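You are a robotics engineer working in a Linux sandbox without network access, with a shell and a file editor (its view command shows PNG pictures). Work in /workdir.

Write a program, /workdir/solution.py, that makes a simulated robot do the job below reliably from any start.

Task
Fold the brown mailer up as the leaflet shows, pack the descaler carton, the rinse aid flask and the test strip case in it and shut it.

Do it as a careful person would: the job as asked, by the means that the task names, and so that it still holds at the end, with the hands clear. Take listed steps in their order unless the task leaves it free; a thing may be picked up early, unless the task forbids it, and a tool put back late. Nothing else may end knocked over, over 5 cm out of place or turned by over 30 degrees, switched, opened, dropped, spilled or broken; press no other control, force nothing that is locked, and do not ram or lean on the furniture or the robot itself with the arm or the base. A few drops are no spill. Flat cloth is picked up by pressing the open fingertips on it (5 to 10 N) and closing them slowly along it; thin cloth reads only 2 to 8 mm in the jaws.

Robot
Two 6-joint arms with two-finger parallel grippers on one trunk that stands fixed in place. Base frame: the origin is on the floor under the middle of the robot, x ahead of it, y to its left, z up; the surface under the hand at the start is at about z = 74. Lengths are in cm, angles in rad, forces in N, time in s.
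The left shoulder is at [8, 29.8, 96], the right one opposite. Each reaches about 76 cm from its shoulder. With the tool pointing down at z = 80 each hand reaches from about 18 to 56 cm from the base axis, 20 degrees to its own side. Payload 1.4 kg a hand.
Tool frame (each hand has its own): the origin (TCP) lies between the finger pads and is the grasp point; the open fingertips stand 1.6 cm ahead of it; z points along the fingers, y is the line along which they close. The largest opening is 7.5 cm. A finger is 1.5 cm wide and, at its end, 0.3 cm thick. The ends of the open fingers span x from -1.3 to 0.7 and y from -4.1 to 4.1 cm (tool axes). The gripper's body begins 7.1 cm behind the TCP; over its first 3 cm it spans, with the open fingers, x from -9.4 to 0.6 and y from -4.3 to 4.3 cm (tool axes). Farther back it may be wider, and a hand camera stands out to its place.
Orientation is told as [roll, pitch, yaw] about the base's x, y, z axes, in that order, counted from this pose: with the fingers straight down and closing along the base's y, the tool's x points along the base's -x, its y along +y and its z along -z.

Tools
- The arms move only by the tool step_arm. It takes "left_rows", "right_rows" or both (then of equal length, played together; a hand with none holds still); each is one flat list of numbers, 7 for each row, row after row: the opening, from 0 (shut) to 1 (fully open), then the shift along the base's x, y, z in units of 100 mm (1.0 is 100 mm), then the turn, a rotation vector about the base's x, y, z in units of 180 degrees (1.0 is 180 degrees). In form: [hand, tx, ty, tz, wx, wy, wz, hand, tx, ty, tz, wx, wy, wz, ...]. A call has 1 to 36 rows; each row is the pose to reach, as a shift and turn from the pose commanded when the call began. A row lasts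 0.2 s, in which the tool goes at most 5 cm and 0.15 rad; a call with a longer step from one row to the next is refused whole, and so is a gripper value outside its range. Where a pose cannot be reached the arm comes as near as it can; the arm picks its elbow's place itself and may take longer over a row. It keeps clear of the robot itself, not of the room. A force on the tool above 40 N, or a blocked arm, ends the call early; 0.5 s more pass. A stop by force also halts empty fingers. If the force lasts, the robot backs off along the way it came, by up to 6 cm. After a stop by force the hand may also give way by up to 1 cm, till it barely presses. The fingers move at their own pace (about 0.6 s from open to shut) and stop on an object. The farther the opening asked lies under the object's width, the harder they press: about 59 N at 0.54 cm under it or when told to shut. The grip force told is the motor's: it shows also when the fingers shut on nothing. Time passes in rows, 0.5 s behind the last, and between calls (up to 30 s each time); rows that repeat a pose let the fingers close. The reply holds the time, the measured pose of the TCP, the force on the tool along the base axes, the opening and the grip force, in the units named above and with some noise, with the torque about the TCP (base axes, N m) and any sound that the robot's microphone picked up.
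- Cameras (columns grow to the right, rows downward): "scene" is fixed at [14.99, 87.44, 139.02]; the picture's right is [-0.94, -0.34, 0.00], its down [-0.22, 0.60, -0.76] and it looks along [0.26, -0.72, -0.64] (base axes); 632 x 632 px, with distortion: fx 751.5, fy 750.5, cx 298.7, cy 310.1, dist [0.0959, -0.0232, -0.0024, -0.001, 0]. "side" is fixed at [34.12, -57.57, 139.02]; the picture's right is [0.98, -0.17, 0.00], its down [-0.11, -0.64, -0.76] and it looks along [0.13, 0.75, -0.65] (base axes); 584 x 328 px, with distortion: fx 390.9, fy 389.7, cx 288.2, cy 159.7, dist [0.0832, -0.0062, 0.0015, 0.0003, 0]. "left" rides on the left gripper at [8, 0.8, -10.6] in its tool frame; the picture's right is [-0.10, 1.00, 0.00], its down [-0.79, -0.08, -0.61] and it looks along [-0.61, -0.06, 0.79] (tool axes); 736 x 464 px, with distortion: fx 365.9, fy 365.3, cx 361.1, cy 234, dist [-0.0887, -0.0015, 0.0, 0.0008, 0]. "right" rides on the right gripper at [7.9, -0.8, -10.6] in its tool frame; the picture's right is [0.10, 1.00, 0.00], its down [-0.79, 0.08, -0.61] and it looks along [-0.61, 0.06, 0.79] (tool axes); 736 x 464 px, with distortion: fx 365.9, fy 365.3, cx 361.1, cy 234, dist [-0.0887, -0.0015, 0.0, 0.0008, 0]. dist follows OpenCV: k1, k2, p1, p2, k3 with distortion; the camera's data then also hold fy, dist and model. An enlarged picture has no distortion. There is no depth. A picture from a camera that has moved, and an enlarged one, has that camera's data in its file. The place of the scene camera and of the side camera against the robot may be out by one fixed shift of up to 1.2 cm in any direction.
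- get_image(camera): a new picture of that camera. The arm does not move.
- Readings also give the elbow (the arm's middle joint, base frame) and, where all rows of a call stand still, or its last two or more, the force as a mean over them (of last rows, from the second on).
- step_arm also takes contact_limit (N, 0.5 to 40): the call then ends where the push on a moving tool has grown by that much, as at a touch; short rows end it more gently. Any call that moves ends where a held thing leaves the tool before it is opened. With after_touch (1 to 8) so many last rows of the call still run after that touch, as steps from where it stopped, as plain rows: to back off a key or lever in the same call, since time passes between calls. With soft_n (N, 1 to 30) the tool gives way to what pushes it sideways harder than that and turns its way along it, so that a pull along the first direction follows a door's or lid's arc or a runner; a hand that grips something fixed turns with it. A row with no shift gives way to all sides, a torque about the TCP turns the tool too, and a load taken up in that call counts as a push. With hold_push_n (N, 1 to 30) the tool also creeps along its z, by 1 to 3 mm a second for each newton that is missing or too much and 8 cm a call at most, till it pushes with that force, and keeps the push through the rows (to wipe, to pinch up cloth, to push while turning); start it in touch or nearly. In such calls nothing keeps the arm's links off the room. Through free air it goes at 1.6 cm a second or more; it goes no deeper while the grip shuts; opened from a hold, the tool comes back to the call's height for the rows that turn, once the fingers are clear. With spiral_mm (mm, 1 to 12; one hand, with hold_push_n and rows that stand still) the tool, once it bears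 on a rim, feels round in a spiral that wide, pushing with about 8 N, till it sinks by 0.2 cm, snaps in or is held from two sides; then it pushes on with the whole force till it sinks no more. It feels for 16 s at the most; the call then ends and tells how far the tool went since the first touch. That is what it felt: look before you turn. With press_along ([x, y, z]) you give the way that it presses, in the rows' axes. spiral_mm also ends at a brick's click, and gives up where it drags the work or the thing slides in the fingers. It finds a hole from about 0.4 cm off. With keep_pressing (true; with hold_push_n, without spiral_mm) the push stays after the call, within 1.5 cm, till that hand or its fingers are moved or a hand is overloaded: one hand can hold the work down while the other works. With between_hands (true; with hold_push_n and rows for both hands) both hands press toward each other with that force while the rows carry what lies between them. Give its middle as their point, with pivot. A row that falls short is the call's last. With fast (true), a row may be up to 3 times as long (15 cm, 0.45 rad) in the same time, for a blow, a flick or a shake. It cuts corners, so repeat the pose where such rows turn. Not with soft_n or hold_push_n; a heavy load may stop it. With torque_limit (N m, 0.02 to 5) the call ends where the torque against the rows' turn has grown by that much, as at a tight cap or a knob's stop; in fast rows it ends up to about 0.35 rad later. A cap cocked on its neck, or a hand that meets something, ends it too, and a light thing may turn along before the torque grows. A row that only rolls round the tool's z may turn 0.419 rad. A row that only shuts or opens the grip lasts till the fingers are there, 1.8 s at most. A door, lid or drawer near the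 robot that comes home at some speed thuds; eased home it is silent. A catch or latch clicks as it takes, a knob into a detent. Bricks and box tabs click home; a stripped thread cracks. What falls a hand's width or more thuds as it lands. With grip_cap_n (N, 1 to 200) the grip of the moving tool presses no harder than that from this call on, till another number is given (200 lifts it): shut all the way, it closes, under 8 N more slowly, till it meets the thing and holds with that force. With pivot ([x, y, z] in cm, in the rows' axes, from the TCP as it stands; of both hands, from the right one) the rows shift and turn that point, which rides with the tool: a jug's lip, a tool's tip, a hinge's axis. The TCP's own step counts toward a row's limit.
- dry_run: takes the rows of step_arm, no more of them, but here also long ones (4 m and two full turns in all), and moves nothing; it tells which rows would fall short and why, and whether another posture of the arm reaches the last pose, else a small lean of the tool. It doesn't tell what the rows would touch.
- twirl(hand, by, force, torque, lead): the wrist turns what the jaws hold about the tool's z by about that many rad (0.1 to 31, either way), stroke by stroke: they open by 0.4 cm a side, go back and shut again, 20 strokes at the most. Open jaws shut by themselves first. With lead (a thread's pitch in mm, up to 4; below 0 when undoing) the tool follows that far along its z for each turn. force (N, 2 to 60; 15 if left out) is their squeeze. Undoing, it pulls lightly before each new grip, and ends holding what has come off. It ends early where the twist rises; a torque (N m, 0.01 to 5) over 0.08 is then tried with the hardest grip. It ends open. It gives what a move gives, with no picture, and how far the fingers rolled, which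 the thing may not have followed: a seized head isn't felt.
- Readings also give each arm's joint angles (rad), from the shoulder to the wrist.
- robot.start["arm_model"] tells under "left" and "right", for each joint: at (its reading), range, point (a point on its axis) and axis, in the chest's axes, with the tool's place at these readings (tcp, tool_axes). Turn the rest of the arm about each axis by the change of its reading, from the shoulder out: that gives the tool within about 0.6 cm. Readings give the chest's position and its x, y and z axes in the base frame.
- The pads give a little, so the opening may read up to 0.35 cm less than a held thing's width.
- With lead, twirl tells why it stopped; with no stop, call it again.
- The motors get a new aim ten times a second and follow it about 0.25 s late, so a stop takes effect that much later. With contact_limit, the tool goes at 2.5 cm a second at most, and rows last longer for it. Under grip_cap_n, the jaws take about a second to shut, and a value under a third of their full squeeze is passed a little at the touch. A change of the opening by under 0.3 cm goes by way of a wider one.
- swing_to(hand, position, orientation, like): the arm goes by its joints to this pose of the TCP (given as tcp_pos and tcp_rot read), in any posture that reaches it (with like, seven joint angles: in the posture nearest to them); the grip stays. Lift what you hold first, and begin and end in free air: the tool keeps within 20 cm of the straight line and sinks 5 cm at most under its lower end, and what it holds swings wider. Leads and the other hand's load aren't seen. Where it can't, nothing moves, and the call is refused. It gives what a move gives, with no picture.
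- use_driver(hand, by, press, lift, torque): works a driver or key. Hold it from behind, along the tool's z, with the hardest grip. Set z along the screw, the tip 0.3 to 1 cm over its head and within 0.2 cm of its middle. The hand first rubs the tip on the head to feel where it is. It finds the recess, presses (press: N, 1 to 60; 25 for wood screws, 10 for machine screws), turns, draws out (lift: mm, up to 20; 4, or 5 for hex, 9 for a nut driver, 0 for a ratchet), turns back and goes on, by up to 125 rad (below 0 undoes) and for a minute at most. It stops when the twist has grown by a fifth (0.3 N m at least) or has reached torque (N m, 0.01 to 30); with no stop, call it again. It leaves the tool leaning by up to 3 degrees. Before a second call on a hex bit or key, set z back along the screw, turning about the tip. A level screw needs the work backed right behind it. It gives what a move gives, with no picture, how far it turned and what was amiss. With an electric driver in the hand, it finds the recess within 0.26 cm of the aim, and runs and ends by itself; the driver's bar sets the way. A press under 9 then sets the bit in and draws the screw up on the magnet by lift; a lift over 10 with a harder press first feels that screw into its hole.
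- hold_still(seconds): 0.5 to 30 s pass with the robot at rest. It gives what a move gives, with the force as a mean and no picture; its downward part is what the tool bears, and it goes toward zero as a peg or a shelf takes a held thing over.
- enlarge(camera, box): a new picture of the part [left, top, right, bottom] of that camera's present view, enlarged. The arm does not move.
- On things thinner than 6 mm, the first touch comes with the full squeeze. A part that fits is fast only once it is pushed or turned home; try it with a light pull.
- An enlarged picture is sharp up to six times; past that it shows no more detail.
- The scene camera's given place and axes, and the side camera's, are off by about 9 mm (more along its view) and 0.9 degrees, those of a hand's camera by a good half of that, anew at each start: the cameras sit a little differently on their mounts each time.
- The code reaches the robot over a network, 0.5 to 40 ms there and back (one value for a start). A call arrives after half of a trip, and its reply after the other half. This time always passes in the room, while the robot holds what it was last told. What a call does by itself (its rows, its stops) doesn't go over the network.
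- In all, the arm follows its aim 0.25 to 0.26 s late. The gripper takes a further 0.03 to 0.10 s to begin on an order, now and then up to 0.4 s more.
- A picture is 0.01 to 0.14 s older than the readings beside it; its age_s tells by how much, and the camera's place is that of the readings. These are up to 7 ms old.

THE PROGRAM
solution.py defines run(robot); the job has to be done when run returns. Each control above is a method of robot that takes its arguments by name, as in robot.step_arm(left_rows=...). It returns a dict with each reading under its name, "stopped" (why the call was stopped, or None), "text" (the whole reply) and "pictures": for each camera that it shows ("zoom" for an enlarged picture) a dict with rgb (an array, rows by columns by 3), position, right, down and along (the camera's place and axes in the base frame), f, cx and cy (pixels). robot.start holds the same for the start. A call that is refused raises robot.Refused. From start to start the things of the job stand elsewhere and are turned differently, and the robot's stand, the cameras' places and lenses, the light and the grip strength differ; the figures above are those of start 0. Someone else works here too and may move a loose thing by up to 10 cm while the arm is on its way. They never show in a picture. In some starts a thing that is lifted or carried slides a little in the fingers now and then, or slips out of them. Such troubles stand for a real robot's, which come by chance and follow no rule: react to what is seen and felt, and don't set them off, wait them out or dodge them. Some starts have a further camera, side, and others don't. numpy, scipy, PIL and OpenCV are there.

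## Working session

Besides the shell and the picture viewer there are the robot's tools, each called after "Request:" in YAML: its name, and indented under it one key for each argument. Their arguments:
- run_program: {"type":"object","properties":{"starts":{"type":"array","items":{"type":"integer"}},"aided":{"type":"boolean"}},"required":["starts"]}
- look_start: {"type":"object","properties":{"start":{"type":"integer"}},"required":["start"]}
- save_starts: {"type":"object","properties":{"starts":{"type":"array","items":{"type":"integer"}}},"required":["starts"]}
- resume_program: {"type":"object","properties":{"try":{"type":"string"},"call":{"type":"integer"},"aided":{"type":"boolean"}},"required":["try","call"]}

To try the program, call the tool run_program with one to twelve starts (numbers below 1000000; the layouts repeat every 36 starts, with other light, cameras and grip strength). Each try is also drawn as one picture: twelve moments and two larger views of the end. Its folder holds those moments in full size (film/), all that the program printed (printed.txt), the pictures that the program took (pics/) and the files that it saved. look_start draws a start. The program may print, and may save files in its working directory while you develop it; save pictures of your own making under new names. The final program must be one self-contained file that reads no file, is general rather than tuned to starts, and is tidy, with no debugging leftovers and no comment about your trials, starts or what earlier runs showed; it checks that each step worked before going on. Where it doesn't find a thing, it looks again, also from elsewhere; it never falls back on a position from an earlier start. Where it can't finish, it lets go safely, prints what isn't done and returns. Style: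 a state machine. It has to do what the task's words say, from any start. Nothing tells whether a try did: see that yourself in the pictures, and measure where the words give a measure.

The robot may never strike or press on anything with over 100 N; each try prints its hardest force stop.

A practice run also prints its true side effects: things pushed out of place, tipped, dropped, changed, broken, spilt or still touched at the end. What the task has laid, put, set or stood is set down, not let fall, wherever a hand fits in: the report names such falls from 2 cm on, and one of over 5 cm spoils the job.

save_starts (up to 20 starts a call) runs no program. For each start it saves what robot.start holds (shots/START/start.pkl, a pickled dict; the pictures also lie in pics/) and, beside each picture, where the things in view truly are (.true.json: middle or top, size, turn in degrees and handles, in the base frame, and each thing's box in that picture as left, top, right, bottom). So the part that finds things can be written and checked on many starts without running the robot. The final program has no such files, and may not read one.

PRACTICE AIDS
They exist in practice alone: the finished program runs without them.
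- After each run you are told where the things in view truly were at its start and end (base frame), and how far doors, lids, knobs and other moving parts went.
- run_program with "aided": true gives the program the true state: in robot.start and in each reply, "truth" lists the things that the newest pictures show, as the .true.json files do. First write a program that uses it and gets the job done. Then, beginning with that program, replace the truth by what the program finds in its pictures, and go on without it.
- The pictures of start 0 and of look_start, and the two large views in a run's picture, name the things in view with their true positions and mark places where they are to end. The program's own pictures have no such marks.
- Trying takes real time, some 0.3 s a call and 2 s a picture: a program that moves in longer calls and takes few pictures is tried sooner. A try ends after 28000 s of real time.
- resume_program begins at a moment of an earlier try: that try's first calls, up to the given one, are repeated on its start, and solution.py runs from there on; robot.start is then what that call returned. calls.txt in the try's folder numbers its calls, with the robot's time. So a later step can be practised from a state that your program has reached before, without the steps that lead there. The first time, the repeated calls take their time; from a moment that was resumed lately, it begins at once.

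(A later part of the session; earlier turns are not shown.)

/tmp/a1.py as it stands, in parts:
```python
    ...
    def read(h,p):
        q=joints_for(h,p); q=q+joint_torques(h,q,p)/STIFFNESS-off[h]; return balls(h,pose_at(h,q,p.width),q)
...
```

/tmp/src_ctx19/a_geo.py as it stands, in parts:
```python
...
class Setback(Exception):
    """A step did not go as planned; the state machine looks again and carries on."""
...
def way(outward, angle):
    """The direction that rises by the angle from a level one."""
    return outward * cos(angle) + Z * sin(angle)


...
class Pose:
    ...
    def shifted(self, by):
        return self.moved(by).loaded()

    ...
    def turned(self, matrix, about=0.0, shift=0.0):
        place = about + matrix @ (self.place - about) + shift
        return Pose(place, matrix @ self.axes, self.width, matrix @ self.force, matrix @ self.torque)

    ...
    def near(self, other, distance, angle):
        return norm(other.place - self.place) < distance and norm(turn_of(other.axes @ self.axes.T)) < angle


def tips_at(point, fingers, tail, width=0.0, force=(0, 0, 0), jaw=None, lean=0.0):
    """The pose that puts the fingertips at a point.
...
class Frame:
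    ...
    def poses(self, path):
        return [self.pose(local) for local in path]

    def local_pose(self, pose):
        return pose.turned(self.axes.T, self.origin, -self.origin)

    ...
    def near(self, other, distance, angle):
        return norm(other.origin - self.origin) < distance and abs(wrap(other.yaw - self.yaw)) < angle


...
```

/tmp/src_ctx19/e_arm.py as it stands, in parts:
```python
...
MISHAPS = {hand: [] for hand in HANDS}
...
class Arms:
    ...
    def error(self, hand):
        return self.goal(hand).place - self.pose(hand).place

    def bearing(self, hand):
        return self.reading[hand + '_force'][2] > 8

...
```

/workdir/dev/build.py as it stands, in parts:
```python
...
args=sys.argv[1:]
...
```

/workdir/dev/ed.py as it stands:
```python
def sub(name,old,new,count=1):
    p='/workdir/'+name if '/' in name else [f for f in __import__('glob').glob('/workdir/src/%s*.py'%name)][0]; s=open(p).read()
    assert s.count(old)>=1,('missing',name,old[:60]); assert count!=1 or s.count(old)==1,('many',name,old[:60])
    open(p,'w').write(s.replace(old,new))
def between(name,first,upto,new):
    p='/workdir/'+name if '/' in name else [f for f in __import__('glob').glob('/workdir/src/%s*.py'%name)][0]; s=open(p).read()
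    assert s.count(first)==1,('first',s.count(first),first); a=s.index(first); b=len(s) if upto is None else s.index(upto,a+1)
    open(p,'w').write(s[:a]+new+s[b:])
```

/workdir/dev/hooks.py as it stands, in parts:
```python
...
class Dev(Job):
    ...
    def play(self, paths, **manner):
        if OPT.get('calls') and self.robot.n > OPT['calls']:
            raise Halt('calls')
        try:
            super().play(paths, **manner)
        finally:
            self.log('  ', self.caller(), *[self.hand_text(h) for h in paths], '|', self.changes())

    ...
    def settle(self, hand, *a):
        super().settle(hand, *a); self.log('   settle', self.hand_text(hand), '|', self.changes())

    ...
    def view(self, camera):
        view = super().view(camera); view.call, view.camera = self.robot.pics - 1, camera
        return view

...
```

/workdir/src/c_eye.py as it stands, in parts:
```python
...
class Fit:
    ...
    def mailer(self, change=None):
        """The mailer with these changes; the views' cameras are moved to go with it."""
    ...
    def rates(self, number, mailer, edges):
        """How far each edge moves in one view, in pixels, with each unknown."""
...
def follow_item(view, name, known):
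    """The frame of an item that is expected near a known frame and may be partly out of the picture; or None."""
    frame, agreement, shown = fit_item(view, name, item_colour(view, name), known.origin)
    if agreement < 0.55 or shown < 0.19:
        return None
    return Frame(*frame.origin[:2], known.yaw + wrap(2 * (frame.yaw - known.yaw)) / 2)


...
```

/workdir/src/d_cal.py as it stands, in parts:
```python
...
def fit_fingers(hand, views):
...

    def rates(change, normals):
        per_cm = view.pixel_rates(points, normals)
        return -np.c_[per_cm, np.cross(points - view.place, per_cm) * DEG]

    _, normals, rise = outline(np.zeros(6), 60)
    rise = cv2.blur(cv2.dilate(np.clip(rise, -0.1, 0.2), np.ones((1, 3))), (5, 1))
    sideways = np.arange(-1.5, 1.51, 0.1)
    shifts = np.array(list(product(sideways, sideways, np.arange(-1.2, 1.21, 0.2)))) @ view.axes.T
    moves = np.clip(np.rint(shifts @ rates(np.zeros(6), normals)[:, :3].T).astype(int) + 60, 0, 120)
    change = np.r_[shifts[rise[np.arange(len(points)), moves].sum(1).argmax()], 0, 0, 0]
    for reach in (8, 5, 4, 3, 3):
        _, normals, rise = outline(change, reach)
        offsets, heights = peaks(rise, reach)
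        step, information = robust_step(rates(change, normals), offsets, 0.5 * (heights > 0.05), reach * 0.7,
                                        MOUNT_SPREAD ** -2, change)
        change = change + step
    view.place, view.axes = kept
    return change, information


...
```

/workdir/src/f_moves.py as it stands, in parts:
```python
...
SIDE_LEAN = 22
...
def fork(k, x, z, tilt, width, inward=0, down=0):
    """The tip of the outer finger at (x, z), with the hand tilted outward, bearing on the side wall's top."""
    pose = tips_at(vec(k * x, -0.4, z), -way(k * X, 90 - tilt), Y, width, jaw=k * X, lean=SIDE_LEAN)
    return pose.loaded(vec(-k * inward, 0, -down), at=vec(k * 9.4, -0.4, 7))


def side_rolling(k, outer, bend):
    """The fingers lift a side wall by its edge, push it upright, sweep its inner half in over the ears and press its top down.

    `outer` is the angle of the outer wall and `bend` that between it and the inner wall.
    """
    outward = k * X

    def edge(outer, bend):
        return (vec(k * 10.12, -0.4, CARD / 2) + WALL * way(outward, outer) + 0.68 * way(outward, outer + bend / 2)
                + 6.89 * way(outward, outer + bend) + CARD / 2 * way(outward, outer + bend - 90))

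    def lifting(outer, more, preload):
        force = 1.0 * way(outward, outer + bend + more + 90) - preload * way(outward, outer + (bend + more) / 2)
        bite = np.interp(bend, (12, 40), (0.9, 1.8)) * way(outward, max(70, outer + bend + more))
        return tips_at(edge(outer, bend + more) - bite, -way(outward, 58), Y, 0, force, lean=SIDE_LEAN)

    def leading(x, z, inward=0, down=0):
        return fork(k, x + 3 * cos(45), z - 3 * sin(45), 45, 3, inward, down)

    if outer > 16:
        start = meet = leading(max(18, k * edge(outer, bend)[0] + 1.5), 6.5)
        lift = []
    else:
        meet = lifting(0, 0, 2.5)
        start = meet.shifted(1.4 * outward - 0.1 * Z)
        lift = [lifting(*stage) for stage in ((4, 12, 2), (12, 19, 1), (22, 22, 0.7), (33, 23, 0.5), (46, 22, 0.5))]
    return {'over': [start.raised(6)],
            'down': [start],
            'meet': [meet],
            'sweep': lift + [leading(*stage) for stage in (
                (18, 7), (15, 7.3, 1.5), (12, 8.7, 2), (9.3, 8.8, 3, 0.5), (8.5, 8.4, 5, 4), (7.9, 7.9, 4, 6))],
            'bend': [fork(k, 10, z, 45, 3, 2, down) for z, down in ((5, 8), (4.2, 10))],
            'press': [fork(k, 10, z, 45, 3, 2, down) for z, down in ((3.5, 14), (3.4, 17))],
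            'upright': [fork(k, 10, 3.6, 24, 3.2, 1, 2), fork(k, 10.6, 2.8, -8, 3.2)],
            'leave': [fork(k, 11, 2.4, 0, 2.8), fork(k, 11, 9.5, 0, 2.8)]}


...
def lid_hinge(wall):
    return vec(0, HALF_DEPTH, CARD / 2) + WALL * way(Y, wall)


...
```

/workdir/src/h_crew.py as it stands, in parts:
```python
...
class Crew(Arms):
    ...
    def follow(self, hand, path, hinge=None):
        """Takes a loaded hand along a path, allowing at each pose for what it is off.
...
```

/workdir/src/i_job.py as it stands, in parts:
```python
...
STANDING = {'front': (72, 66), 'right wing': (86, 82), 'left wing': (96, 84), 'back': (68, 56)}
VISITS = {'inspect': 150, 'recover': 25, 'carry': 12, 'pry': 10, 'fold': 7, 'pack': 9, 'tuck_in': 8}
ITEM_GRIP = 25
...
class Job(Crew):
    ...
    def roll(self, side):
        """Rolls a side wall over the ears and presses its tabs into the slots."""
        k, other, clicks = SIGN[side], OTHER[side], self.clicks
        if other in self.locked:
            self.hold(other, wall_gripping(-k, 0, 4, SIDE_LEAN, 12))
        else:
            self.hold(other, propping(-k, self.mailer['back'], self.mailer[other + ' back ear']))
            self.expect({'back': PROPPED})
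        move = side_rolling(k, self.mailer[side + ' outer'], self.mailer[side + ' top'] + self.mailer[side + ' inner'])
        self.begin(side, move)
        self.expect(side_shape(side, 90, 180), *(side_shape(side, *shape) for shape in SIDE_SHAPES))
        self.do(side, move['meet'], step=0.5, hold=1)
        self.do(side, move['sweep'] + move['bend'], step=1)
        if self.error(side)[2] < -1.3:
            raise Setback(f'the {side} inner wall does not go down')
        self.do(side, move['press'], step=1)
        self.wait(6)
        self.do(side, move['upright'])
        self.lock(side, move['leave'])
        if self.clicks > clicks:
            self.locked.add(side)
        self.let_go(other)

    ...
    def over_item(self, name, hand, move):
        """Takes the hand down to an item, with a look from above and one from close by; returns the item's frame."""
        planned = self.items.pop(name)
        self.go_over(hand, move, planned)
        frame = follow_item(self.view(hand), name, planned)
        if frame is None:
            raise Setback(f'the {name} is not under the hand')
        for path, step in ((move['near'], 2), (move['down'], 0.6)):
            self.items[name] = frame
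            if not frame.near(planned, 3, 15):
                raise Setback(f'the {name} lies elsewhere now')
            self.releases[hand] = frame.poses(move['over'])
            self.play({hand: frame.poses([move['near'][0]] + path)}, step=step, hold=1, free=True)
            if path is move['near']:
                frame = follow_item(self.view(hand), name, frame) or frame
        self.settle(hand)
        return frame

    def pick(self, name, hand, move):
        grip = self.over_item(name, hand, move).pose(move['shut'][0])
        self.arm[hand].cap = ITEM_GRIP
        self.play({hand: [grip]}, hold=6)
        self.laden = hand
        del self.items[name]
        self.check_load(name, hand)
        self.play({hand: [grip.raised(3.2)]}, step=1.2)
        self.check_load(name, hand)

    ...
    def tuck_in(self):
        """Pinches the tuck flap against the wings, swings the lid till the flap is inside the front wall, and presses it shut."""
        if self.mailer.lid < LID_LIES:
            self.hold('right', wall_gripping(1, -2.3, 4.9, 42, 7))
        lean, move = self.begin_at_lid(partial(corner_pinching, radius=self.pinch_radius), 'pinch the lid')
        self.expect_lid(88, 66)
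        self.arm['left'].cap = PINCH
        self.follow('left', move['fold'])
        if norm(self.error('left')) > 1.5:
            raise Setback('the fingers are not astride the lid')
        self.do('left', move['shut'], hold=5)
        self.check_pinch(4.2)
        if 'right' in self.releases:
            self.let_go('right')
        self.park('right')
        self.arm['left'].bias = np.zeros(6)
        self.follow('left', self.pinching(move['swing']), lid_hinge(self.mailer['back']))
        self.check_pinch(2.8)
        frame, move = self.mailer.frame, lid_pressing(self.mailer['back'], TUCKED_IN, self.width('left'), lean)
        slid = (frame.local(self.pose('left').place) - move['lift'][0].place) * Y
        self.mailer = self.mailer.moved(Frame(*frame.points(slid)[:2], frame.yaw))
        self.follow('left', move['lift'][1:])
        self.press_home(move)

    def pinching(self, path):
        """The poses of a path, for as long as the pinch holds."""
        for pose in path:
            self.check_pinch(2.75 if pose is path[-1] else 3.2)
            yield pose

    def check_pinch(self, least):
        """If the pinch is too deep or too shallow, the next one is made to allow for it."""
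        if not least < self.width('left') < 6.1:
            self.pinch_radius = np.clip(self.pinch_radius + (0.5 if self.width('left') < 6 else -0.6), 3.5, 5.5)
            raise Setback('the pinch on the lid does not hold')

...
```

View /tmp/m.png

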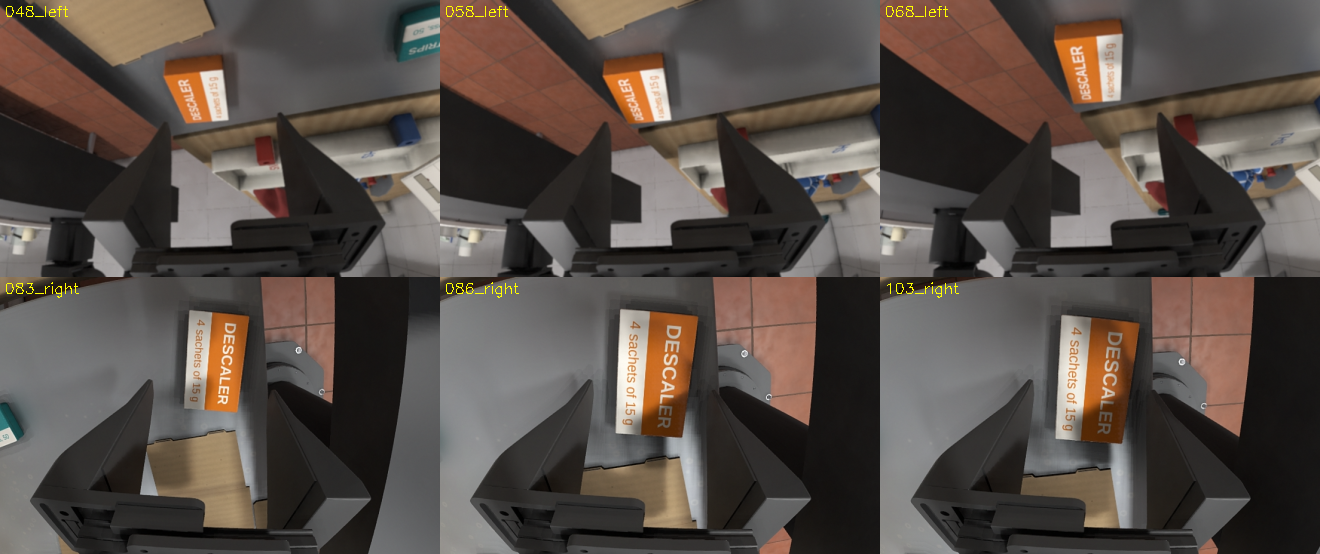

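```bash
cd /workdir; sim/run - <<'E'
from ed import *
sub('i',"'fold': 7, 'pack': 9, 'tuck_in': 8}","'fold': 7, 'roll': 7, 'shift': 12, 'find': 8, 'pack': 12,\n          'tuck_in': 8}")
sub('i',"'recover': 25","'recover': 35")
between('i','''        for path, step in ((move['near'], 2), (move['down'], 0.6)):''','''    def pick(self''','''        for path in (move['near'], move['near'] + move['down']):
            self.items[name] = frame
            if not frame.near(planned, 3, 15):
                raise Setback(f'the {name} lies elsewhere now')
            self.releases[hand] = frame.poses(move['over'])
            for pose, step in zip(frame.poses(path), (2, 0.6)):
                self.play({hand: [pose]}, step=step, hold=1, free=True)
                if self.bearing(hand) and self.error(hand)[2] < -0.8:
                    MISHAPS[hand].append(self.pose(hand))
                    raise Setback(f'a finger has landed on the {name}')
                self.settle(hand, 0.25)
            if path is move['near']:
                frame = follow_item(self.view(hand), name, frame) or frame
        return frame

''')
sub('f','''def side_rolling(k, outer, bend):''','''def side_rolling(k, outer, bend, deeper):''')
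sub('f','''    `outer` is the angle of the outer wall and `bend` that between it and the inner wall.
''','''    `outer` is the angle of the outer wall and `bend` that between it and the inner wall;
    `deeper` takes the fingers farther under the edge.
''')
sub('f','''        bite = np.interp(bend, (12, 40), (0.9, 1.8)) * way(outward, max(70, outer + bend + more))
        return tips_at(edge(outer, bend + more) - bite, -way(outward, 58), Y, 0, force, lean=SIDE_LEAN)
''','''        bite = np.interp(bend, (12, 40), (0.9, 1.8)) * way(outward, max(70, outer + bend + more))
        tip = edge(outer, bend + more) - bite - deeper * way(outward, outer + 35)
        return tips_at(np.maximum(tip, (-99, -99, 0.3 - deeper / 2)), -way(outward, 58), Y, 0, force, lean=SIDE_LEAN)
''')
sub('f','''start = meet.shifted(1.4 * outward - 0.1 * Z)''','''start = meet.shifted((1.5 + deeper) * outward - 0.1 * Z)''')
sub('f','''fork(k, 10, z, 45, 3, 2, down) for z, down in ((5, 8), (4.2, 10))''','''fork(k, 10.15, z, 45, 3, 2, down) for z, down in ((5, 8), (4.2, 10))''')
sub('f','''fork(k, 10, z, 45, 3, 2, down) for z, down in ((3.5, 14), (3.4, 17))''','''fork(k, 10.15, z, 45, 3, 2, down) for z, down in ((3.5, 14), (3.4, 17))''')
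sub('i','''        move = side_rolling(k, self.mailer[side + ' outer'], self.mailer[side + ' top'] + self.mailer[side + ' inner'])
''','''        bend, deeper = self.mailer[side + ' top'] + self.mailer[side + ' inner'], (0.9, 0, 0.5)[self.visits['roll', side] % 3]
        move = side_rolling(k, self.mailer[side + ' outer'], bend, deeper)
''')
sub('i','''        self.check_pinch(2.8)
''','''''')
sub('i','''        self.follow('left', self.pinching(move['swing']), lid_hinge(self.mailer['back']))
''','''        self.follow('left', self.pinching(move['swing']), lid_hinge(self.mailer['back']))
        self.check_pinch(1.8)
''')
E
grep -n "side_rolling\|def sub\|def between" sim/*.py dev/*.py | head; ls runs/082_start109/cp* | grep -n roll; ls runs/082_start111/cp* | grep tuck
```

```text
dev/ed.py:1:def sub(name,old,new,count=1):
dev/ed.py:5:def between(name,first,upto,new):
31:runs/082_start109/cp_0403_roll_right.pkl
35:runs/082_start109/cp_0452_roll_left.pkl
38:runs/082_start109/cp_0482_roll_left.pkl
41:runs/082_start109/cp_0515_roll_left.pkl
44:runs/082_start109/cp_0543_roll_left.pkl
47:runs/082_start109/cp_0570_roll_left.pkl
runs/082_start111/cp_0580_crease_tuck.pkl
runs/082_start111/cp_0595_tuck_in.pkl
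runs/082_start111/cp_0623_tuck_in.pkl
```

```bash
cd /workdir; python3 dev/build.py until=775 082_start109 0452_roll_left; grep -n "^47[0-9]\|^48[0-9]" runs/082_start109/calls.txt | head -0; cat dev/build.py | head -40
```

```text
try 082_start109 call 452
2722 lines
"""build.py [final] | [opt=value ...] [run checkpoint] [+extra]"""
import sys,glob,base64,os
args=sys.argv[1:]
parts=[open(f).read().strip('\n') for f in sorted(glob.glob('/workdir/src/*.py'))]
code='\n\n\n'.join(parts)+'\n'
if args[:1]!=['final']:
    opts=[a for a in args if '=' in a]; extra=[a[1:] for a in args if a[0]=='+']; rest=[a for a in args if '=' not in a and a[0]!='+']
    code+=open('/workdir/dev/hooks.py').read()+''.join(open('/workdir/dev/%s.py'%e).read() for e in extra)+'OPT.update(%s)\n'%', '.join(opts); st=''
    if rest:
        fs=sorted(glob.glob('/workdir/runs/%s*/cp_*%s*.pkl'%(rest[0],rest[1]))); assert len(fs)==1,fs
        st=base64.b64encode(open(fs[0],'rb').read()).decode(); print('try',fs[0].split('/')[-2],'call',int(fs[0].split('/')[-1].split('_')[1]))
    code+='STATE = %r\n'%st
open('/workdir/solution.py','w').write(code); compile(code,'solution.py','exec'); print(len(code.split('\n')),'lines')
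```

Request:
resume_program:
  try: "082_start109"
  call: 452
  aided: true

```text
start 109: the program ran to its end; ended at 803 s after 59 calls; force stops 0; side effects: none; picture: runs/083_start109/film.png
truly, at the start (base frame, cm): brown mailer middle [30.0, -0.6, 74.1], turned -74.0 degrees; descaler carton middle [26.3, -23.9, 74.9], turned -179.0 degrees; brown mailer inside top [30.3, -0.5, 74.3], turned -74.0 degrees; rinse aid flask middle [34.7, 37.6, 75.0], turned 48.0 degrees; test strip case middle [48.7, -32.1, 74.8], turned -3.0 degrees; brown mailer left outer wall middle [26.2, 12.2, 74.1], turned to -0.0 degrees (shut 90.0, open 0.0); brown mailer left back ear middle [35.0, 13.3, 74.1], turned to 0.0 degrees (shut 90.0, open 0.0); brown mailer left wall top middle [25.2, 15.8, 74.1], turned to 0.0 degrees (shut 90.0, open 0.0); brown mailer left inner wall middle [24.2, 19.4, 74.1], turned to 0.0 degrees (shut 90.0, open 0.0); brown mailer right front ear middle [24.9, -14.4, 74.1], turned to -0.0 degrees (shut 90.0, open 0.0); brown mailer right wall top middle [34.7, -17.0, 74.1], turned to 0.0 degrees (shut 90.0, open 0.0); brown mailer right outer wall middle [33.7, -13.4, 74.1], turned to -0.0 degrees (shut 90.0, open 0.0); brown mailer left front ear middle [18.3, 8.4, 74.1], turned to -0.0 degrees (shut 90.0, open 0.0); brown mailer left lid wing middle [43.6, 15.1, 74.1], turned to 0.0 degrees (shut 90.0, open 0.0); brown mailer right inner wall middle [35.8, -20.6, 74.1], turned to 0.0 degrees (shut 90.0, open 0.0); brown mailer back wall middle [38.5, 1.9, 74.1], turned to -0.0 degrees (shut 90.0, open 0.0)
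truly, at the end (base frame, cm): brown mailer middle [39.9, 1.9, 74.1], turned -86.0 degrees; descaler carton middle [31.4, -31.4, 74.9], turned -180.0 degrees; brown mailer inside top [40.3, 2.0, 74.3], turned -86.0 degrees; rinse aid flask middle [34.7, 37.6, 75.0], turned 48.0 degrees; test strip case middle [40.6, 1.8, 75.1], turned 94.0 degrees; brown mailer left wall top middle [39.2, 11.4, 81.1], turned to 84.1 degrees (shut 90.0, open 0.0); brown mailer left front ear middle [36.1, 11.2, 77.6], turned to 89.5 degrees (shut 90.0, open 0.0); brown mailer right wall top middle [40.6, -7.6, 81.1], turned to 81.7 degrees (shut 90.0, open 0.0); brown mailer left outer wall middle [39.2, 11.8, 77.6], turned to 89.6 degrees (shut 90.0, open 0.0); brown mailer left inner wall middle [39.3, 11.1, 77.7], turned to 95.2 degrees (shut 90.0, open 0.0); brown mailer right front ear middle [37.4, -7.8, 77.6], turned to 89.5 degrees (shut 90.0, open 0.0); brown mailer left back ear middle [42.3, 11.7, 77.5], turned to 89.5 degrees (shut 90.0, open 0.0); brown mailer left lid wing middle [49.7, 10.8, 84.3], turned to 102.8 degrees (shut 90.0, open 0.0); brown mailer right outer wall middle [40.6, -7.9, 77.6], turned to 89.6 degrees (shut 90.0, open 0.0); brown mailer right inner wall middle [40.6, -7.2, 77.8], turned to 97.7 degrees (shut 90.0, open 0.0); brown mailer right back ear middle [43.7, -7.3, 77.5], turned to 89.5 degrees (shut 90.0, open 0.0)
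truly, parts that move: brown mailer left outer wall turns from 90 (shut) to 0 (open) degrees: -0 at the start, -1 to 90.4 on the way, 89.6 at the end; brown mailer left back ear turns from 90 (shut) to 0 (open) degrees: 0 at the start, -21.9 to 149.3 on the way, 89.5 at the end; brown mailer left wall top turns from 90 (shut) to 0 (open) degrees: 0 at the start, -1.1 to 99.4 on the way, 84.1 at the end; brown mailer left inner wall turns from 90 (shut) to 0 (open) degrees: 0 at the start, 0 to 105.4 on the way, 95.2 at the end; brown mailer right front ear turns from 90 (shut) to 0 (open) degrees: -0 at the start, -27 to 154.3 on the way, 89.5 at the end; brown mailer right wall top turns from 90 (shut) to 0 (open) degrees: 0 at the start, -1.1 to 100.5 on the way, 81.7 at the end; brown mailer right outer wall turns from 90 (shut) to 0 (open) degrees: -0 at the start, -1.4 to 90.4 on the way, 89.6 at the end; brown mailer left front ear turns from 90 (shut) to 0 (open) degrees: -0 at the start, -27 to 155.1 on the way, 89.5 at the end
halted ('pack', 'descaler carton')
roll.l@710 pack.tsc@764 end t802
```

```bash
cd /workdir; W=150 dev/show 083_start109 724 800; python3 dev/build.py until=200 082_start107 0052_shift
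```

```text
== 083_start109
466 t 725 settle l e[0.1 0 0 ] F[-1 0 1] w0.01
467 t 726 roll:300 l e[-0.2 0.4 -0.2] F[-5 1 -2] w0.01
469 t 735 roll:301 l e[0.1 0.4 0.8] F[2 1 8] w3.02 | lbe89 lo89 lt99 li35 mailer[39.7, 2.3, 74.1] y-85 t0
470 t 736 roll:304 l e[0 0.6 0.4] F[-1 -1 20] w3.18
471 t 742 wait 6
472 t 745 roll:306 l e[-0.2 -0.1 -0.4] F[-3 -3 3] w3.17 | li57
473 t 746 roll>lock:307 l e[-0.4 -0.3 -0.5] F[-4 -2 9] w1.02 | lt75 li105 rt82 mailer[39.9, 2.0, 74.3] y-86 t1
474 t 748 roll>lock:307 l e[-0.4 -0.1 -0.4] F[-1 0 12] w1.08 | lt77 li104
475 t 750 ** heard: click, click
475 t 750 roll>lock:307 l e[-0.4 -0.2 0.1] F[-1 0 16] w1.17 | lt83 li98 mailer[39.9, 1.9, 74.1] y-86 t0
476 t 753 roll>lock:307 l e[-0.1 -0.3 0.1] F[0 0 -0] w2.26 | li96
477 t 755 roll>lock:307 l e[-0.3 -0.5 0.1] F[0 0 -2] w2.79
478 t 758 roll>let_go:310 r e[0.1 -0.3 0.3] F[0 0 -1] w2.98
483 t 764 look inspect:76 (39.4 1.2 -87) F87 B88 L-79 lfe85 lbe88 lw104 lo89 lt78 li98 rfe91 rbe84 rw88 ro89 rt81 ri95
483 t 764 off (0.30 0.06 -1.4) lfe-5 lt-6 li3 rbe-5 ri-3
483 t 764 STATE pack test strip case
486 t 769 pick>over_item:418 r e[-0.1 0.1 0 ] F[-1 -4 0] w7.48
486 t 769 settle r e[-0.1 0.1 0 ] F[-1 -4 0] w7.48
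488 t 770 pick>over_item:418 r e[-0.2 -0.5 0.1] F[0 2 1] w7.48
491 t 773 settle r e[0 -0.1 0 ] F[0 3 -1] w7.48
492 t 775 pick>over_item:418 r e[0.1 0.3 0.3] F[0 0 2] w7.48
493 t 776 settle r e[0.1 -0.1 0.1] F[0 3 -1] w7.48
494 t 778 pack>pick:418 r e[0 -0.3 -0.1] F[0 3 -1] w4.30
495 t 779 pack>pick:418 r e[0 -0.5 -0.1] F[0 -1 -2] w4.30 | case[48.9, -32.2, 78.1] y-3 t1
497 t 787 pack:421 r e[0.1 -0.1 -0.3] F[4 -4 -1] w4.30 | case[40.5, 1.8, 84.1] y94 t1
501 t 791 settle r e[0 0 -0] F[0 -1 -2] w4.30 | case[40.3, 1.6, 83.7] y94 t1
502 t 795 pack:424 r e[0 0 -0.1] F[1 0 0] w4.30 | case[40.4, 1.7, 75.7] y94 t1
503 t 795 pack>set_down:425 r e[0 0 -0.1] F[0 0 1] w4.30 | case[40.4, 1.8, 75.3] y94 t1
504 t 796 pack>set_down:425 r e[0 0 -0.3] F[1 -1 5] w4.30
505 t 797 pack>set_down:425 r e[0 0 -0.7] F[1 -1 4] w4.30
506 t 800 pack>set_down:425 r e[0.3 -0.4 -0.1] F[0 0 -2] w5.18 | case[40.6, 1.8, 75.1] y94 t0
try 082_start107 call 52
2722 lines
```

Request:
resume_program:
  try: "082_start107"
  call: 52
  aided: true

```text
start 107: the program ran to its end; ended at 246 s after 110 calls; force stops 0; side effects: none; picture: runs/084_start107/film.png
truly, at the start (base frame, cm): brown mailer middle [27.6, 7.9, 74.1], turned -88.0 degrees; descaler carton middle [33.0, -21.7, 74.9], turned 76.0 degrees; brown mailer inside top [28.0, 7.9, 74.3], turned -88.0 degrees; rinse aid flask middle [45.1, 38.7, 75.0], turned -64.0 degrees; test strip case middle [50.7, -20.2, 74.8], turned -170.0 degrees; brown mailer left back ear middle [35.8, 20.1, 74.1], turned to 0.0 degrees (shut 90.0, open 0.0); linen caddy middle [43.7, -48.5, 76.0], turned 0.0 degrees; brown mailer left outer wall middle [27.0, 21.2, 74.1], turned to -0.0 degrees (shut 90.0, open 0.0); brown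 mailer left lid wing middle [44.6, 19.8, 74.1], turned to 0.0 degrees (shut 90.0, open 0.0); brown mailer left wall top middle [26.9, 25.0, 74.1], turned to 0.0 degrees (shut 90.0, open 0.0); brown mailer back wall middle [36.4, 8.2, 74.1], turned to -0.0 degrees (shut 90.0, open 0.0); brown mailer left inner wall middle [26.7, 28.7, 74.1], turned to 0.0 degrees (shut 90.0, open 0.0); brown mailer lid middle [45.1, 8.6, 74.1], turned to -0.0 degrees (shut 90.0, open 0.0); brown mailer left front ear middle [18.4, 19.4, 74.1], turned to -0.0 degrees (shut 90.0, open 0.0); brown mailer front wall middle [18.7, 7.5, 74.1], turned to -0.0 degrees (shut 90.0, open 0.0); brown mailer tuck flap middle [53.4, 8.9, 74.1], turned to -0.0 degrees (shut 90.0, open 0.0)
truly, at the end (base frame, cm): brown mailer middle [27.6, 8.1, 74.2], turned -88.0 degrees; descaler carton middle [25.9, -25.9, 74.9], turned -32.0 degrees; brown mailer inside top [28.0, 8.1, 74.3], turned -88.0 degrees; rinse aid flask middle [45.1, 38.7, 75.0], turned -64.0 degrees; test strip case middle [53.0, -23.9, 74.8], turned 89.0 degrees; brown mailer left wall top middle [26.9, 25.2, 74.2], turned to -0.0 degrees (shut 90.0, open 0.0); brown mailer left outer wall middle [27.1, 21.4, 74.2], turned to 0.0 degrees (shut 90.0, open 0.0); brown mailer left back ear middle [35.8, 20.3, 74.2], turned to 0.2 degrees (shut 90.0, open 0.0); brown mailer left inner wall middle [26.7, 28.9, 74.2], turned to -0.0 degrees (shut 90.0, open 0.0); brown mailer left lid wing middle [44.8, 17.0, 76.7], turned to 101.2 degrees (shut 90.0, open 0.0); brown mailer right inner wall middle [28.5, -12.7, 74.2], turned to -0.0 degrees (shut 90.0, open 0.0); brown mailer left front ear middle [18.4, 19.6, 74.2], turned to 0.0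 degrees (shut 90.0, open 0.0); brown mailer back wall middle [36.5, 8.5, 74.2], turned to -0.0 degrees (shut 90.0, open 0.0); brown mailer right wall top middle [28.4, -9.0, 74.2], turned to 0.0 degrees (shut 90.0, open 0.0); brown mailer right outer wall middle [28.2, -5.2, 74.2], turned to 0.0 degrees (shut 90.0, open 0.0); brown mailer lid middle [45.2, 8.8, 74.2], turned to 0.0 degrees (shut 90.0, open 0.0)
truly, parts that move: brown mailer left back ear turns from 90 (shut) to 0 (open) degrees: 0 at the start, 0 to 0.2 on the way, 0.2 at the end; brown mailer left outer wall turns from 90 (shut) to 0 (open) degrees: -0 at the start, -0 to 0.1 on the way, 0 at the end; brown mailer left lid wing turns from 90 (shut) to 0 (open) degrees: 0 at the start, 0 to 170.5 on the way, 101.2 at the end; brown mailer left wall top turns from 90 (shut) to 0 (open) degrees: 0 at the start, 0 to 0 on the way, -0 at the end; brown mailer back wall turns from 90 (shut) to 0 (open) degrees: -0 at the start, -0.1 to -0 on the way, -0 at the end; brown mailer left inner wall turns from 90 (shut) to 0 (open) degrees: 0 at the start, 0 to 0 on the way, -0 at the end; brown mailer lid turns from 90 (shut) to 0 (open) degrees: -0 at the start, -0 to -0 on the way, 0 at the end; brown mailer left front ear turns from 90 (shut) to 0 (open) degrees: -0 at the start, -0 to 0.1 on the way, 0 at the end
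shift descaler carton: an arm fell short
halted ('carry',)
shift.dc@84 ! shift.dc@110 shift.tsc@141 pry.lw@169 fold.lw@194 end t246
```

```bash
cd /workdir; python3 dev/build.py final; sim/run - <<'E'
import ast,re,collections
s=open('/workdir/solution.py').read(); t=ast.parse(s)
words=collections.Counter(re.findall(r'[A-Za-z_]\w*',s))
for n in ast.walk(t):
    if isinstance(n,(ast.FunctionDef,ast.ClassDef)) and words[n.name]<2: print('unused',n.name)
    if isinstance(n,ast.Name) and isinstance(n.ctx,ast.Store) and words[n.id]<2: print('unused var',n.id)
    if isinstance(n,ast.Attribute) and isinstance(n.ctx,ast.Store) and words[n.attr]<2: print('unused attr',n.attr)
    if isinstance(n,(ast.Import,ast.ImportFrom)):
        for a in n.names:
            if words[a.asname or a.name]<2: print('unused import',a.name)
    if isinstance(n,ast.FunctionDef):
        src=ast.get_source_segment(s,n); w=collections.Counter(re.findall(r'[A-Za-z_]\w*',src))
        for a in n.args.args:
            if w[a.arg]<2 and a.arg!='self': print('unused arg',n.name,a.arg)
L=s.split('\n'); print(len(L),[sum(len(l)>k for l in L) for k in (100,110,120,130)])
E
cat src/a_geo.py
```

```text
2503 lines
unused run
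unused local_pose
unused __getitem__
unused arg rates change
2503 [236, 123, 45, 9]
"""Folds the flat mailer, packs the three items and shuts the lid.

The program is a state machine (class Job).  Each state looks at the mailer with
a hand camera, does one fold, looks again and names the state that comes next.

Lengths are in cm, forces in N, torques in N m.  Joint angles are in rad, all
other angles in degrees.  The mailer's own frame has its origin on the table under
the middle of the base panel, x toward the right wall and y toward the lid.
"""
import re
from collections import Counter, namedtuple
from functools import partial
from itertools import product, takewhile

import cv2
import numpy as np
from scipy.optimize import least_squares
from scipy.spatial.distance import cdist
from scipy.spatial.transform import Rotation

# ------------------------------------------------------------------ geometry

DEG = np.pi / 180
TABLE = 74.0
X, Y, Z = np.eye(3)
DOWN = np.diag([-1.0, 1.0, -1.0])


class Setback(Exception):
    """A step did not go as planned; the state machine looks again and carries on."""


def vec(*values):
    return np.array(values, float)


def norm(v):
    return float(np.linalg.norm(v))


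def sin(angle):
    return np.sin(angle * DEG)


def cos(angle):
    return np.cos(angle * DEG)


def wrap(angle):
    return (angle + 180) % 360 - 180


def cross(a, b):
    return vec(a[1] * b[2] - a[2] * b[1], a[2] * b[0] - a[0] * b[2], a[0] * b[1] - a[1] * b[0])


def turn(axis, angle=1.0):
    """The matrix of a turn by angle * |axis| degrees about the axis."""
    return cv2.Rodrigues(np.asarray(axis, float) * (angle * DEG))[0]


def turn_of(matrix):
    """A matrix's turn as a vector in degrees."""
    return Rotation.from_matrix(matrix).as_rotvec() / DEG


def way(outward, angle):
    """The direction that rises by the angle from a level one."""
    return outward * cos(angle) + Z * sin(angle)


def aim(fingers, tail):
    """Tool axes with z along `fingers` and the gripper's long side (-x) toward `tail`."""
    z = fingers / norm(fingers)
    x = z * (tail @ z) - tail
    x = x / norm(x)
    return np.array([x, cross(z, x), z]).T


class Pose:
    """A hand's place, its axes, its opening, and the force and torque it is to exert."""

    def __init__(self, place, axes, width=0.0, force=(0, 0, 0), torque=(0, 0, 0)):
        self.place = np.asarray(place, float)
        self.axes = axes
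        self.width = width
        self.force = np.asarray(force, float)
        self.torque = np.asarray(torque, float)

    def opened(self, width):
        return Pose(self.place, self.axes, width, self.force, self.torque)

    def loaded(self, force=(0, 0, 0), at=None, torque=(0, 0, 0)):
        lever = np.zeros(3) if at is None else (at - self.place) / 100
        return Pose(self.place, self.axes, self.width, force, cross(lever, force) + torque)

    def moved(self, by):
        return Pose(self.place + by, self.axes, self.width, self.force, self.torque)

    def shifted(self, by):
        return self.moved(by).loaded()

    def raised(self, by):
        return self.shifted(by * Z)

    def drawn(self, by):
        return self.shifted(-by * self.axes[:, 2])

    def turned(self, matrix, about=0.0, shift=0.0):
        place = about + matrix @ (self.place - about) + shift
        return Pose(place, matrix @ self.axes, self.width, matrix @ self.force, matrix @ self.torque)

    def toward(self, other, part):
        def mix(a, b):
            return a + (b - a) * part
        axes = turn(turn_of(other.axes @ self.axes.T), part) @ self.axes
        return Pose(mix(self.place, other.place), axes, mix(self.width, other.width),
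                    mix(self.force, other.force), mix(self.torque, other.torque))

    def near(self, other, distance, angle):
        return norm(other.place - self.place) < distance and norm(turn_of(other.axes @ self.axes.T)) < angle


def tips_at(point, fingers, tail, width=0.0, force=(0, 0, 0), jaw=None, lean=0.0):
    """The pose that puts the fingertips at a point.

    With `jaw`, the tip of the finger on that side goes there.  `lean` lifts the
    gripper's long side, so that the tips rest on their other corner.
    """
    axes = aim(fingers, tail) @ turn(Y, -lean)
    side = 0.0 if jaw is None else np.sign(axes[:, 1] @ jaw) * width / 2
    tip = vec(0.6 * min(1.0, max(-1.0, lean / 8)), side, 1.6)
    return Pose(point - axes @ tip, axes, width).loaded(force, at=point)


class Frame:
    """A place on the table and a turn about the vertical."""

    def __init__(self, x, y, yaw):
        self.origin = vec(x, y, TABLE)
        self.yaw = wrap(yaw)
        self.axes = turn(Z, yaw)

    def points(self, local):
        return self.origin + np.asarray(local, float) @ self.axes.T

    def local(self, points):
        return (points - self.origin) @ self.axes

    def pose(self, local):
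        return local.turned(self.axes, shift=self.origin)

    def poses(self, path):
        return [self.pose(local) for local in path]

    def local_pose(self, pose):
        return pose.turned(self.axes.T, self.origin, -self.origin)

    def toward(self, other, part):
        x, y, _ = self.origin + (other.origin - self.origin) * part
        return Frame(x, y, self.yaw + wrap(other.yaw - self.yaw) * part)

    def near(self, other, distance, angle):
        return norm(other.origin - self.origin) < distance and abs(wrap(other.yaw - self.yaw)) < angle


# -------------------------------------------------------------------- mailer

HANDS = ('left', 'right')
OTHER = {'left': 'right', 'right': 'left'}
SIGN = {'left': -1, 'right': 1}
CARD = 0.3
WALL = 6.91
HALF_DEPTH = 5.39
LID_DEPTH = 10.46


def flipped(outline, sx=1, sy=1):
    points = [(sx * x, sy * y) for x, y in outline]
    return points if sx * sy > 0 else points[::-1]


def symmetric(outline):
    return outline + flipped(outline, -1)


def blank_panels():
    """Each panel's parent, a point on its crease, the crease's axis and its flat outline."""
    ear = [(9.49, 5.68), (14.2, 5.68), (14.62, 6.08), (14.62, 10.5), (12.1, 11.95), (9.49, 12.18)]
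    wing = [(8.72, 12.57), (9.9, 12.7), (11.0, 13.1), (12.9, 14.6), (14.7, 16.85), (14.72, 19.9), (8.72, 22.05)]
    outer = [(9.82, -5.5), (16.73, -5.5), (16.73, 5.5), (9.82, 5.5)]
    top = [(16.73, -5.13), (17.41, -5.13), (17.41, 5.13), (16.73, 5.13)]
    inner = [(17.41, -5.13), (24.3, -4.82), (24.3, 4.82), (17.41, 5.13)]
    panels = {
        'base': (None, 0 * X, X, symmetric([(9.82, -5.39), (9.82, 5.39)])),
        'front': ('base', -5.39 * Y, -X, symmetric([(9.49, -12.3), (9.49, -5.39)])),
        'back': ('base', 5.39 * Y, X, symmetric([(9.49, 5.39), (9.49, 12.3)])),
        'lid': ('back', 12.3 * Y, X, symmetric([(8.72, 12.3), (8.72, 22.76)])),
        'tuck': ('lid', 22.76 * Y, X, symmetric([(8.35, 22.76), (8.35, 26.6), (7.6, 28.3), (5.9, 29.0)])),
    }
    for side, k in SIGN.items():
        panels[side + ' front ear'] = ('front', k * 9.49 * X, -k * Y, flipped(ear, k, -1))
        panels[side + ' back ear'] = ('back', k * 9.49 * X, -k * Y, flipped(ear, k))
        panels[side + ' wing'] = ('lid', k * 8.72 * X, -k * Y, flipped(wing, k))
        panels[side + ' outer'] = ('base', k * 9.82 * X, -k * Y, flipped(outer, k))
        panels[side + ' top'] = (side + ' outer', k * 16.73 * X, -k * Y, flipped(top, k))
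        panels[side + ' inner'] = (side + ' top', k * 17.41 * X, -k * Y, flipped(inner, k))
    return panels


PANELS = blank_panels()
NAMES = list(PANELS)
INDEX = {name: i for i, name in enumerate(NAMES)}
PARENT = [INDEX.get(panel[0], -1) for panel in PANELS.values()]
OUTLINES = [np.array(panel[3]) for panel in PANELS.values()]


def panel_borders():
    """For each panel, rows (a, b, c) such that a x + b y + c is the distance outside a border."""
    borders = np.tile(vec(0, 0, -99), (len(NAMES), 8, 1))
    for i, outline in enumerate(OUTLINES):
        along = np.roll(outline, -1, axis=0) - outline
        outward = along[:, ::-1] * (1, -1) / np.linalg.norm(along, axis=1)[:, None]
        borders[i, :len(outline)] = np.c_[outward, -(outward * outline).sum(1)]
    return borders


def panel_lineage():
    """Entry [i, j] is true where panel i turns with the crease of panel j."""
    lineage = np.eye(len(NAMES), dtype=bool)
    for i in range(1, len(NAMES)):
        lineage[i] |= lineage[PARENT[i]]
    return lineage


BORDERS = panel_borders()
LINEAGE = panel_lineage()


class Mailer:
    """The mailer's place and the angle of each crease, with its panels in the base frame."""

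    def __init__(self, frame, angles=None):
        self.frame = frame
        self.angles = np.zeros(len(NAMES)) if angles is None else np.array(angles, float)
        self.axes = np.empty((len(NAMES), 3, 3))
        self.origins = np.empty((len(NAMES), 3))
        self.axes[0], self.origins[0] = frame.axes, frame.origin + CARD / 2 * Z
        for i in range(1, len(NAMES)):
            _, pivot, axis, _ = PANELS[NAMES[i]]
            fold = turn(axis, self.angles[i])
            self.axes[i] = self.axes[PARENT[i]] @ fold
            self.origins[i] = self.origins[PARENT[i]] + self.axes[PARENT[i]] @ (pivot - fold @ pivot)

    def __getitem__(self, name):
        return float(self.angles[INDEX[name]])

    @property
    def lid(self):
        """The lid's angle to the table: 0 where it lies open and 180 where it is shut."""
        return self['back'] + self['lid']

    def folded(self, changes):
        angles = self.angles.copy()
        for name, angle in changes.items():
            angles[INDEX[name]] = angle
        return Mailer(self.frame, angles)

    def moved(self, frame):
        return Mailer(frame, self.angles)

    def corners(self, i):
        return self.origins[i] + OUTLINES[i] @ self.axes[i, :, :2].T

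    def outline(self, names=NAMES):
        return [self.corners(INDEX[name]) for name in names]

    def in_panels(self, points):
        """The points in each panel's own axes: panels by points by 3."""
        return (points[None] - self.origins[:, None]) @ self.axes

    def distances(self, points):
        """The distance of each point from each panel."""
        local = self.in_panels(points)
        return np.hypot(np.maximum(outside_borders(local), 0), local[..., 2]) - CARD / 2

    def room(self, body, skip=()):
        """The clearance of balls (x, y, z, radius) from the panels that stand up from the table."""
        standing = [i for i, name in enumerate(NAMES) if name not in skip and self.corners(i)[:, 2].max() > TABLE + 2]
        return (self.distances(body[:, :3])[standing] - body[:, 3]).min(initial=9.0) if standing else 9.0

    def hides(self, eye, points):
        """Whether a panel lies between the eye and each point."""
        start, end = self.in_panels(eye[None]), self.in_panels(points)
        through = (start[..., 2] * end[..., 2] < 0) & (np.abs(end[..., 2]) > CARD * 0.6)
        part = start[..., 2] / np.where(through, start[..., 2] - end[..., 2], 1.0)
        return (through & (outside_borders(start + (end - start) * part[..., None]) < 0.1)).any(0)


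def outside_borders(local):
    return (local[..., :2] @ BORDERS[..., :2].transpose(0, 2, 1) + BORDERS[:, None, :, 2]).max(-1)
```

```bash
cd /workdir; grep -n "local_pose" -r dev sim --include=*.py | head -3; sim/run - <<'E'
from ed import *
sub('a','''    def local_pose(self, pose):
        return pose.turned(self.axes.T, self.origin, -self.origin)

''','')
sub('d','def rates(change, normals):','def rates(normals):')
sub('d','rates(np.zeros(6), normals)','rates(normals)')
sub('d','rates(change, normals), offsets','rates(normals), offsets')
E
for f in src/*.py; do awk -v f=${f:4:1} 'length>120{print f":"NR":"$0}' $f; done
```

```text
b:109:    """The clearance of a hand and its forearm from the robot's stand, and of the hand from the shoulders and the trunk."""
c:102:BALL_CORNERS = np.array([corner / norm(corner) for corner in np.array(list(product((-1, 0, 1), repeat=3))) if corner.any()])
c:267:        covered = sum((evidence * silhouette(view, mailer, 4)).sum() for view, evidence in zip(self.views, self.evidence))
c:318:                    found.append((self.rates(number, mailer, edges), *peaks(edges.strength(view, reach), reach), edges.free))
c:322:                step, self.information = robust_step(rates, offsets, weights, reach * 0.7, self.spread ** -2, self.change)
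c:357:    return np.clip((depth - least) / 0.15, 0, 1) * np.clip(2 - astray / (0.03 + 0.07 * np.abs(depth)), 0, 1) * view.inside
c:375:    left, top = np.clip(np.nan_to_num(view.pixels(near)) - 9 * scale, 0, np.array(view.card.shape[::-1]) - 9).astype(int)
c:391:    starts = sorted(((*Frame(*near[:2], yaw).points(aside * Y)[:2], yaw) for yaw in range(0, 360, 15) for aside in (-0.7, 0, 0.7)),
d:103:                error = weights @ np.r_[place + 14 * seen[:, 2] - blank.points(pivot), turn_of(seen @ (blank.axes @ axes).T)]
e:190:        view.mask_robot(camera, {hand: self.pose(hand) for hand in HANDS}, {hand: self.joints(hand) for hand in HANDS}, 4)
f:45:    return {'over': [at(9)], 'down': [at(0.8)], 'press': [at(0, 3), at(0, 3), at(0, push)], 'leave': [at(0), at(1.5), at(10)]}
f:114:    """The jaws near the edge of a standing flap, as if it stood at this angle; the tail points to one end of its crease."""
f:151:    return tips_at(point, -way(j * Y, upright), -j * along(upright, ear if facing is None else facing), width, lean=lean)
f:196:    """The fingers lift a side wall by its edge, push it upright, sweep its inner half in over the ears and press its top down.
f:309:        moment, inward = np.interp(lid - rest, (-25, 0, 25, 140), (-9, 2, 11, 16)), np.interp(lid, (110, TUCKED_IN), (4, 0.5))
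f:336:            'lift': [at(rest, rest - 33, pinch, 0), at(rest + 1, 114, pinch + 0.35, 4), at(rest + 2, 100, pinch + 0.35, 5),
f:338:            'press': [at(min(175, rest + 8), 90, FULL_WIDTH, 5), at(175, 90, FULL_WIDTH, 6), at(180, 90, FULL_WIDTH, 8), at(181, 90, FULL_WIDTH, 11)],
g:76:               for hand, along, tail in flap_approaches(flap) for lean, top in product((-14, 0, 12, 22, 30), (26, 30, 35)))
g:85:    return [holder for holder in ranked(options, mailer.frame, mailer) if min(each.room(holder.swept) for each in passing) > 0]
g:97:               for hand, along, tail in flap_approaches(flap) for lean, tilt in product((-15, 0, 15, 28), (0, 10, 20, 25, 32)))
g:139:            yield (hand, wall_gripping(SIGN[side], 0, 4.4, lean, 0), abs(lean - 15) / 60), [name for name in NAMES if side in name]
g:144:            yield (hand, flap_gripping(mailer, flap, along, angle, end, lean), abs(lean) / 60 + 0.3 * (flap != 'front')), [flap, 'lid']
g:154:            plans.append((Choice(min(choices[0].score for choices in passed), *option[:2], swept), frames[:len(passed)], skip[0]))
g:196:        usable &= ((GRID >= (max(18, low[0] - 4), low[1] - 8, 0)) & (GRID <= (self.far, max(34, high[1] + 2), 99))).all(2)
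g:200:        """For each cell, how far it lies outside what the blank and the hands will need if this flap is folded first."""
g:202:        swept = [corners for frame in carrying_frames(carried, self.flat_place, self.far) for corners in carried.moved(frame).outline()]
g:221:    options = [(hand, item_grip(name, end, lean), abs(lean - 12) / 60) for hand, end, lean in product(HANDS, (1, -1), (10, 18, 27))]
g:255:    grips = sorted((grip for hand in HANDS for grip in [grip for grip in grips if grip.hand == hand][:4]), key=lambda grip: -grip.score)
g:257:    for usable, (slack, packable) in product((easy, grips[len(easy):]), ((0, True), (1.2, True), (0.6, False), (2.2, False))):
g:262:                if not packable or any(plan[0].score > 0.3 for plan in plan_packing(name, spot, Mailer(BUILDING_PLACE), CARD)):
g:276:        options.append((hand, dragging(name, toward, slope, distance), abs(aside) / 80 + blocked / 3 + norm(inward) / 30))
h:71:            path = [pose for a, b in zip(stops, stops[1:]) if norm(a.place - b.place) > 0.01 for pose in joint_path(hand, a, b)]
h:144:            swept = np.vstack([balls(hand, pose) for pose in frame.poses(key_poses(move)) if joints_for(hand, pose) is not None])
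i:8:VISITS = {'inspect': 150, 'recover': 35, 'carry': 12, 'pry': 10, 'fold': 7, 'roll': 7, 'shift': 12, 'find': 8, 'pack': 12,
i:85:        parts = [side + part for side in HANDS if side not in self.locked for part in (' outer', ' inner', ' front ear', ' back ear')]
i:86:        return ['front', 'back'] * (not self.locked) + parts + ['left wing', 'right wing'] * (self.mailer.lid < LID_LIES)
i:96:            if len(self.locked) < 2 and in_the_way(name, frame, self.needed_room() + (0, 2.6, 99)[min(self.shifts[name], 2)]):
i:114:                return ('pry', side + ' inner') if mailer[side + ' top'] + mailer[side + ' inner'] < LIFTED else ('roll', side)
i:163:        self.table = Table(views, self.mailer.outline() + [item_corners(name, frame) for name, frame in self.items.items()])
i:208:                self.note_items(views[-1:], [each for each in ITEMS if each not in self.items and each not in self.packed])
i:241:        (_, hand, move, _), frames, handle = plan_carrying(self.mailer, carrying_frames(self.mailer, goal, self.table.far))
i:249:        self.play({hand: [frame.pose(grip.raised(0.4)) for frame in [self.mailer.frame] + frames[1:]] + [frames[-1].pose(grip)]},
i:294:        bend, deeper = self.mailer[side + ' top'] + self.mailer[side + ' inner'], (0.9, 0, 0.5)[self.visits['roll', side] % 3]
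i:432:        """Begins a move of the left hand that is made to fit the lid as it stands at the last look; returns its lean and the move."""
i:450:        """Pinches the tuck flap against the wings, swings the lid till the flap is inside the front wall, and presses it shut."""
```

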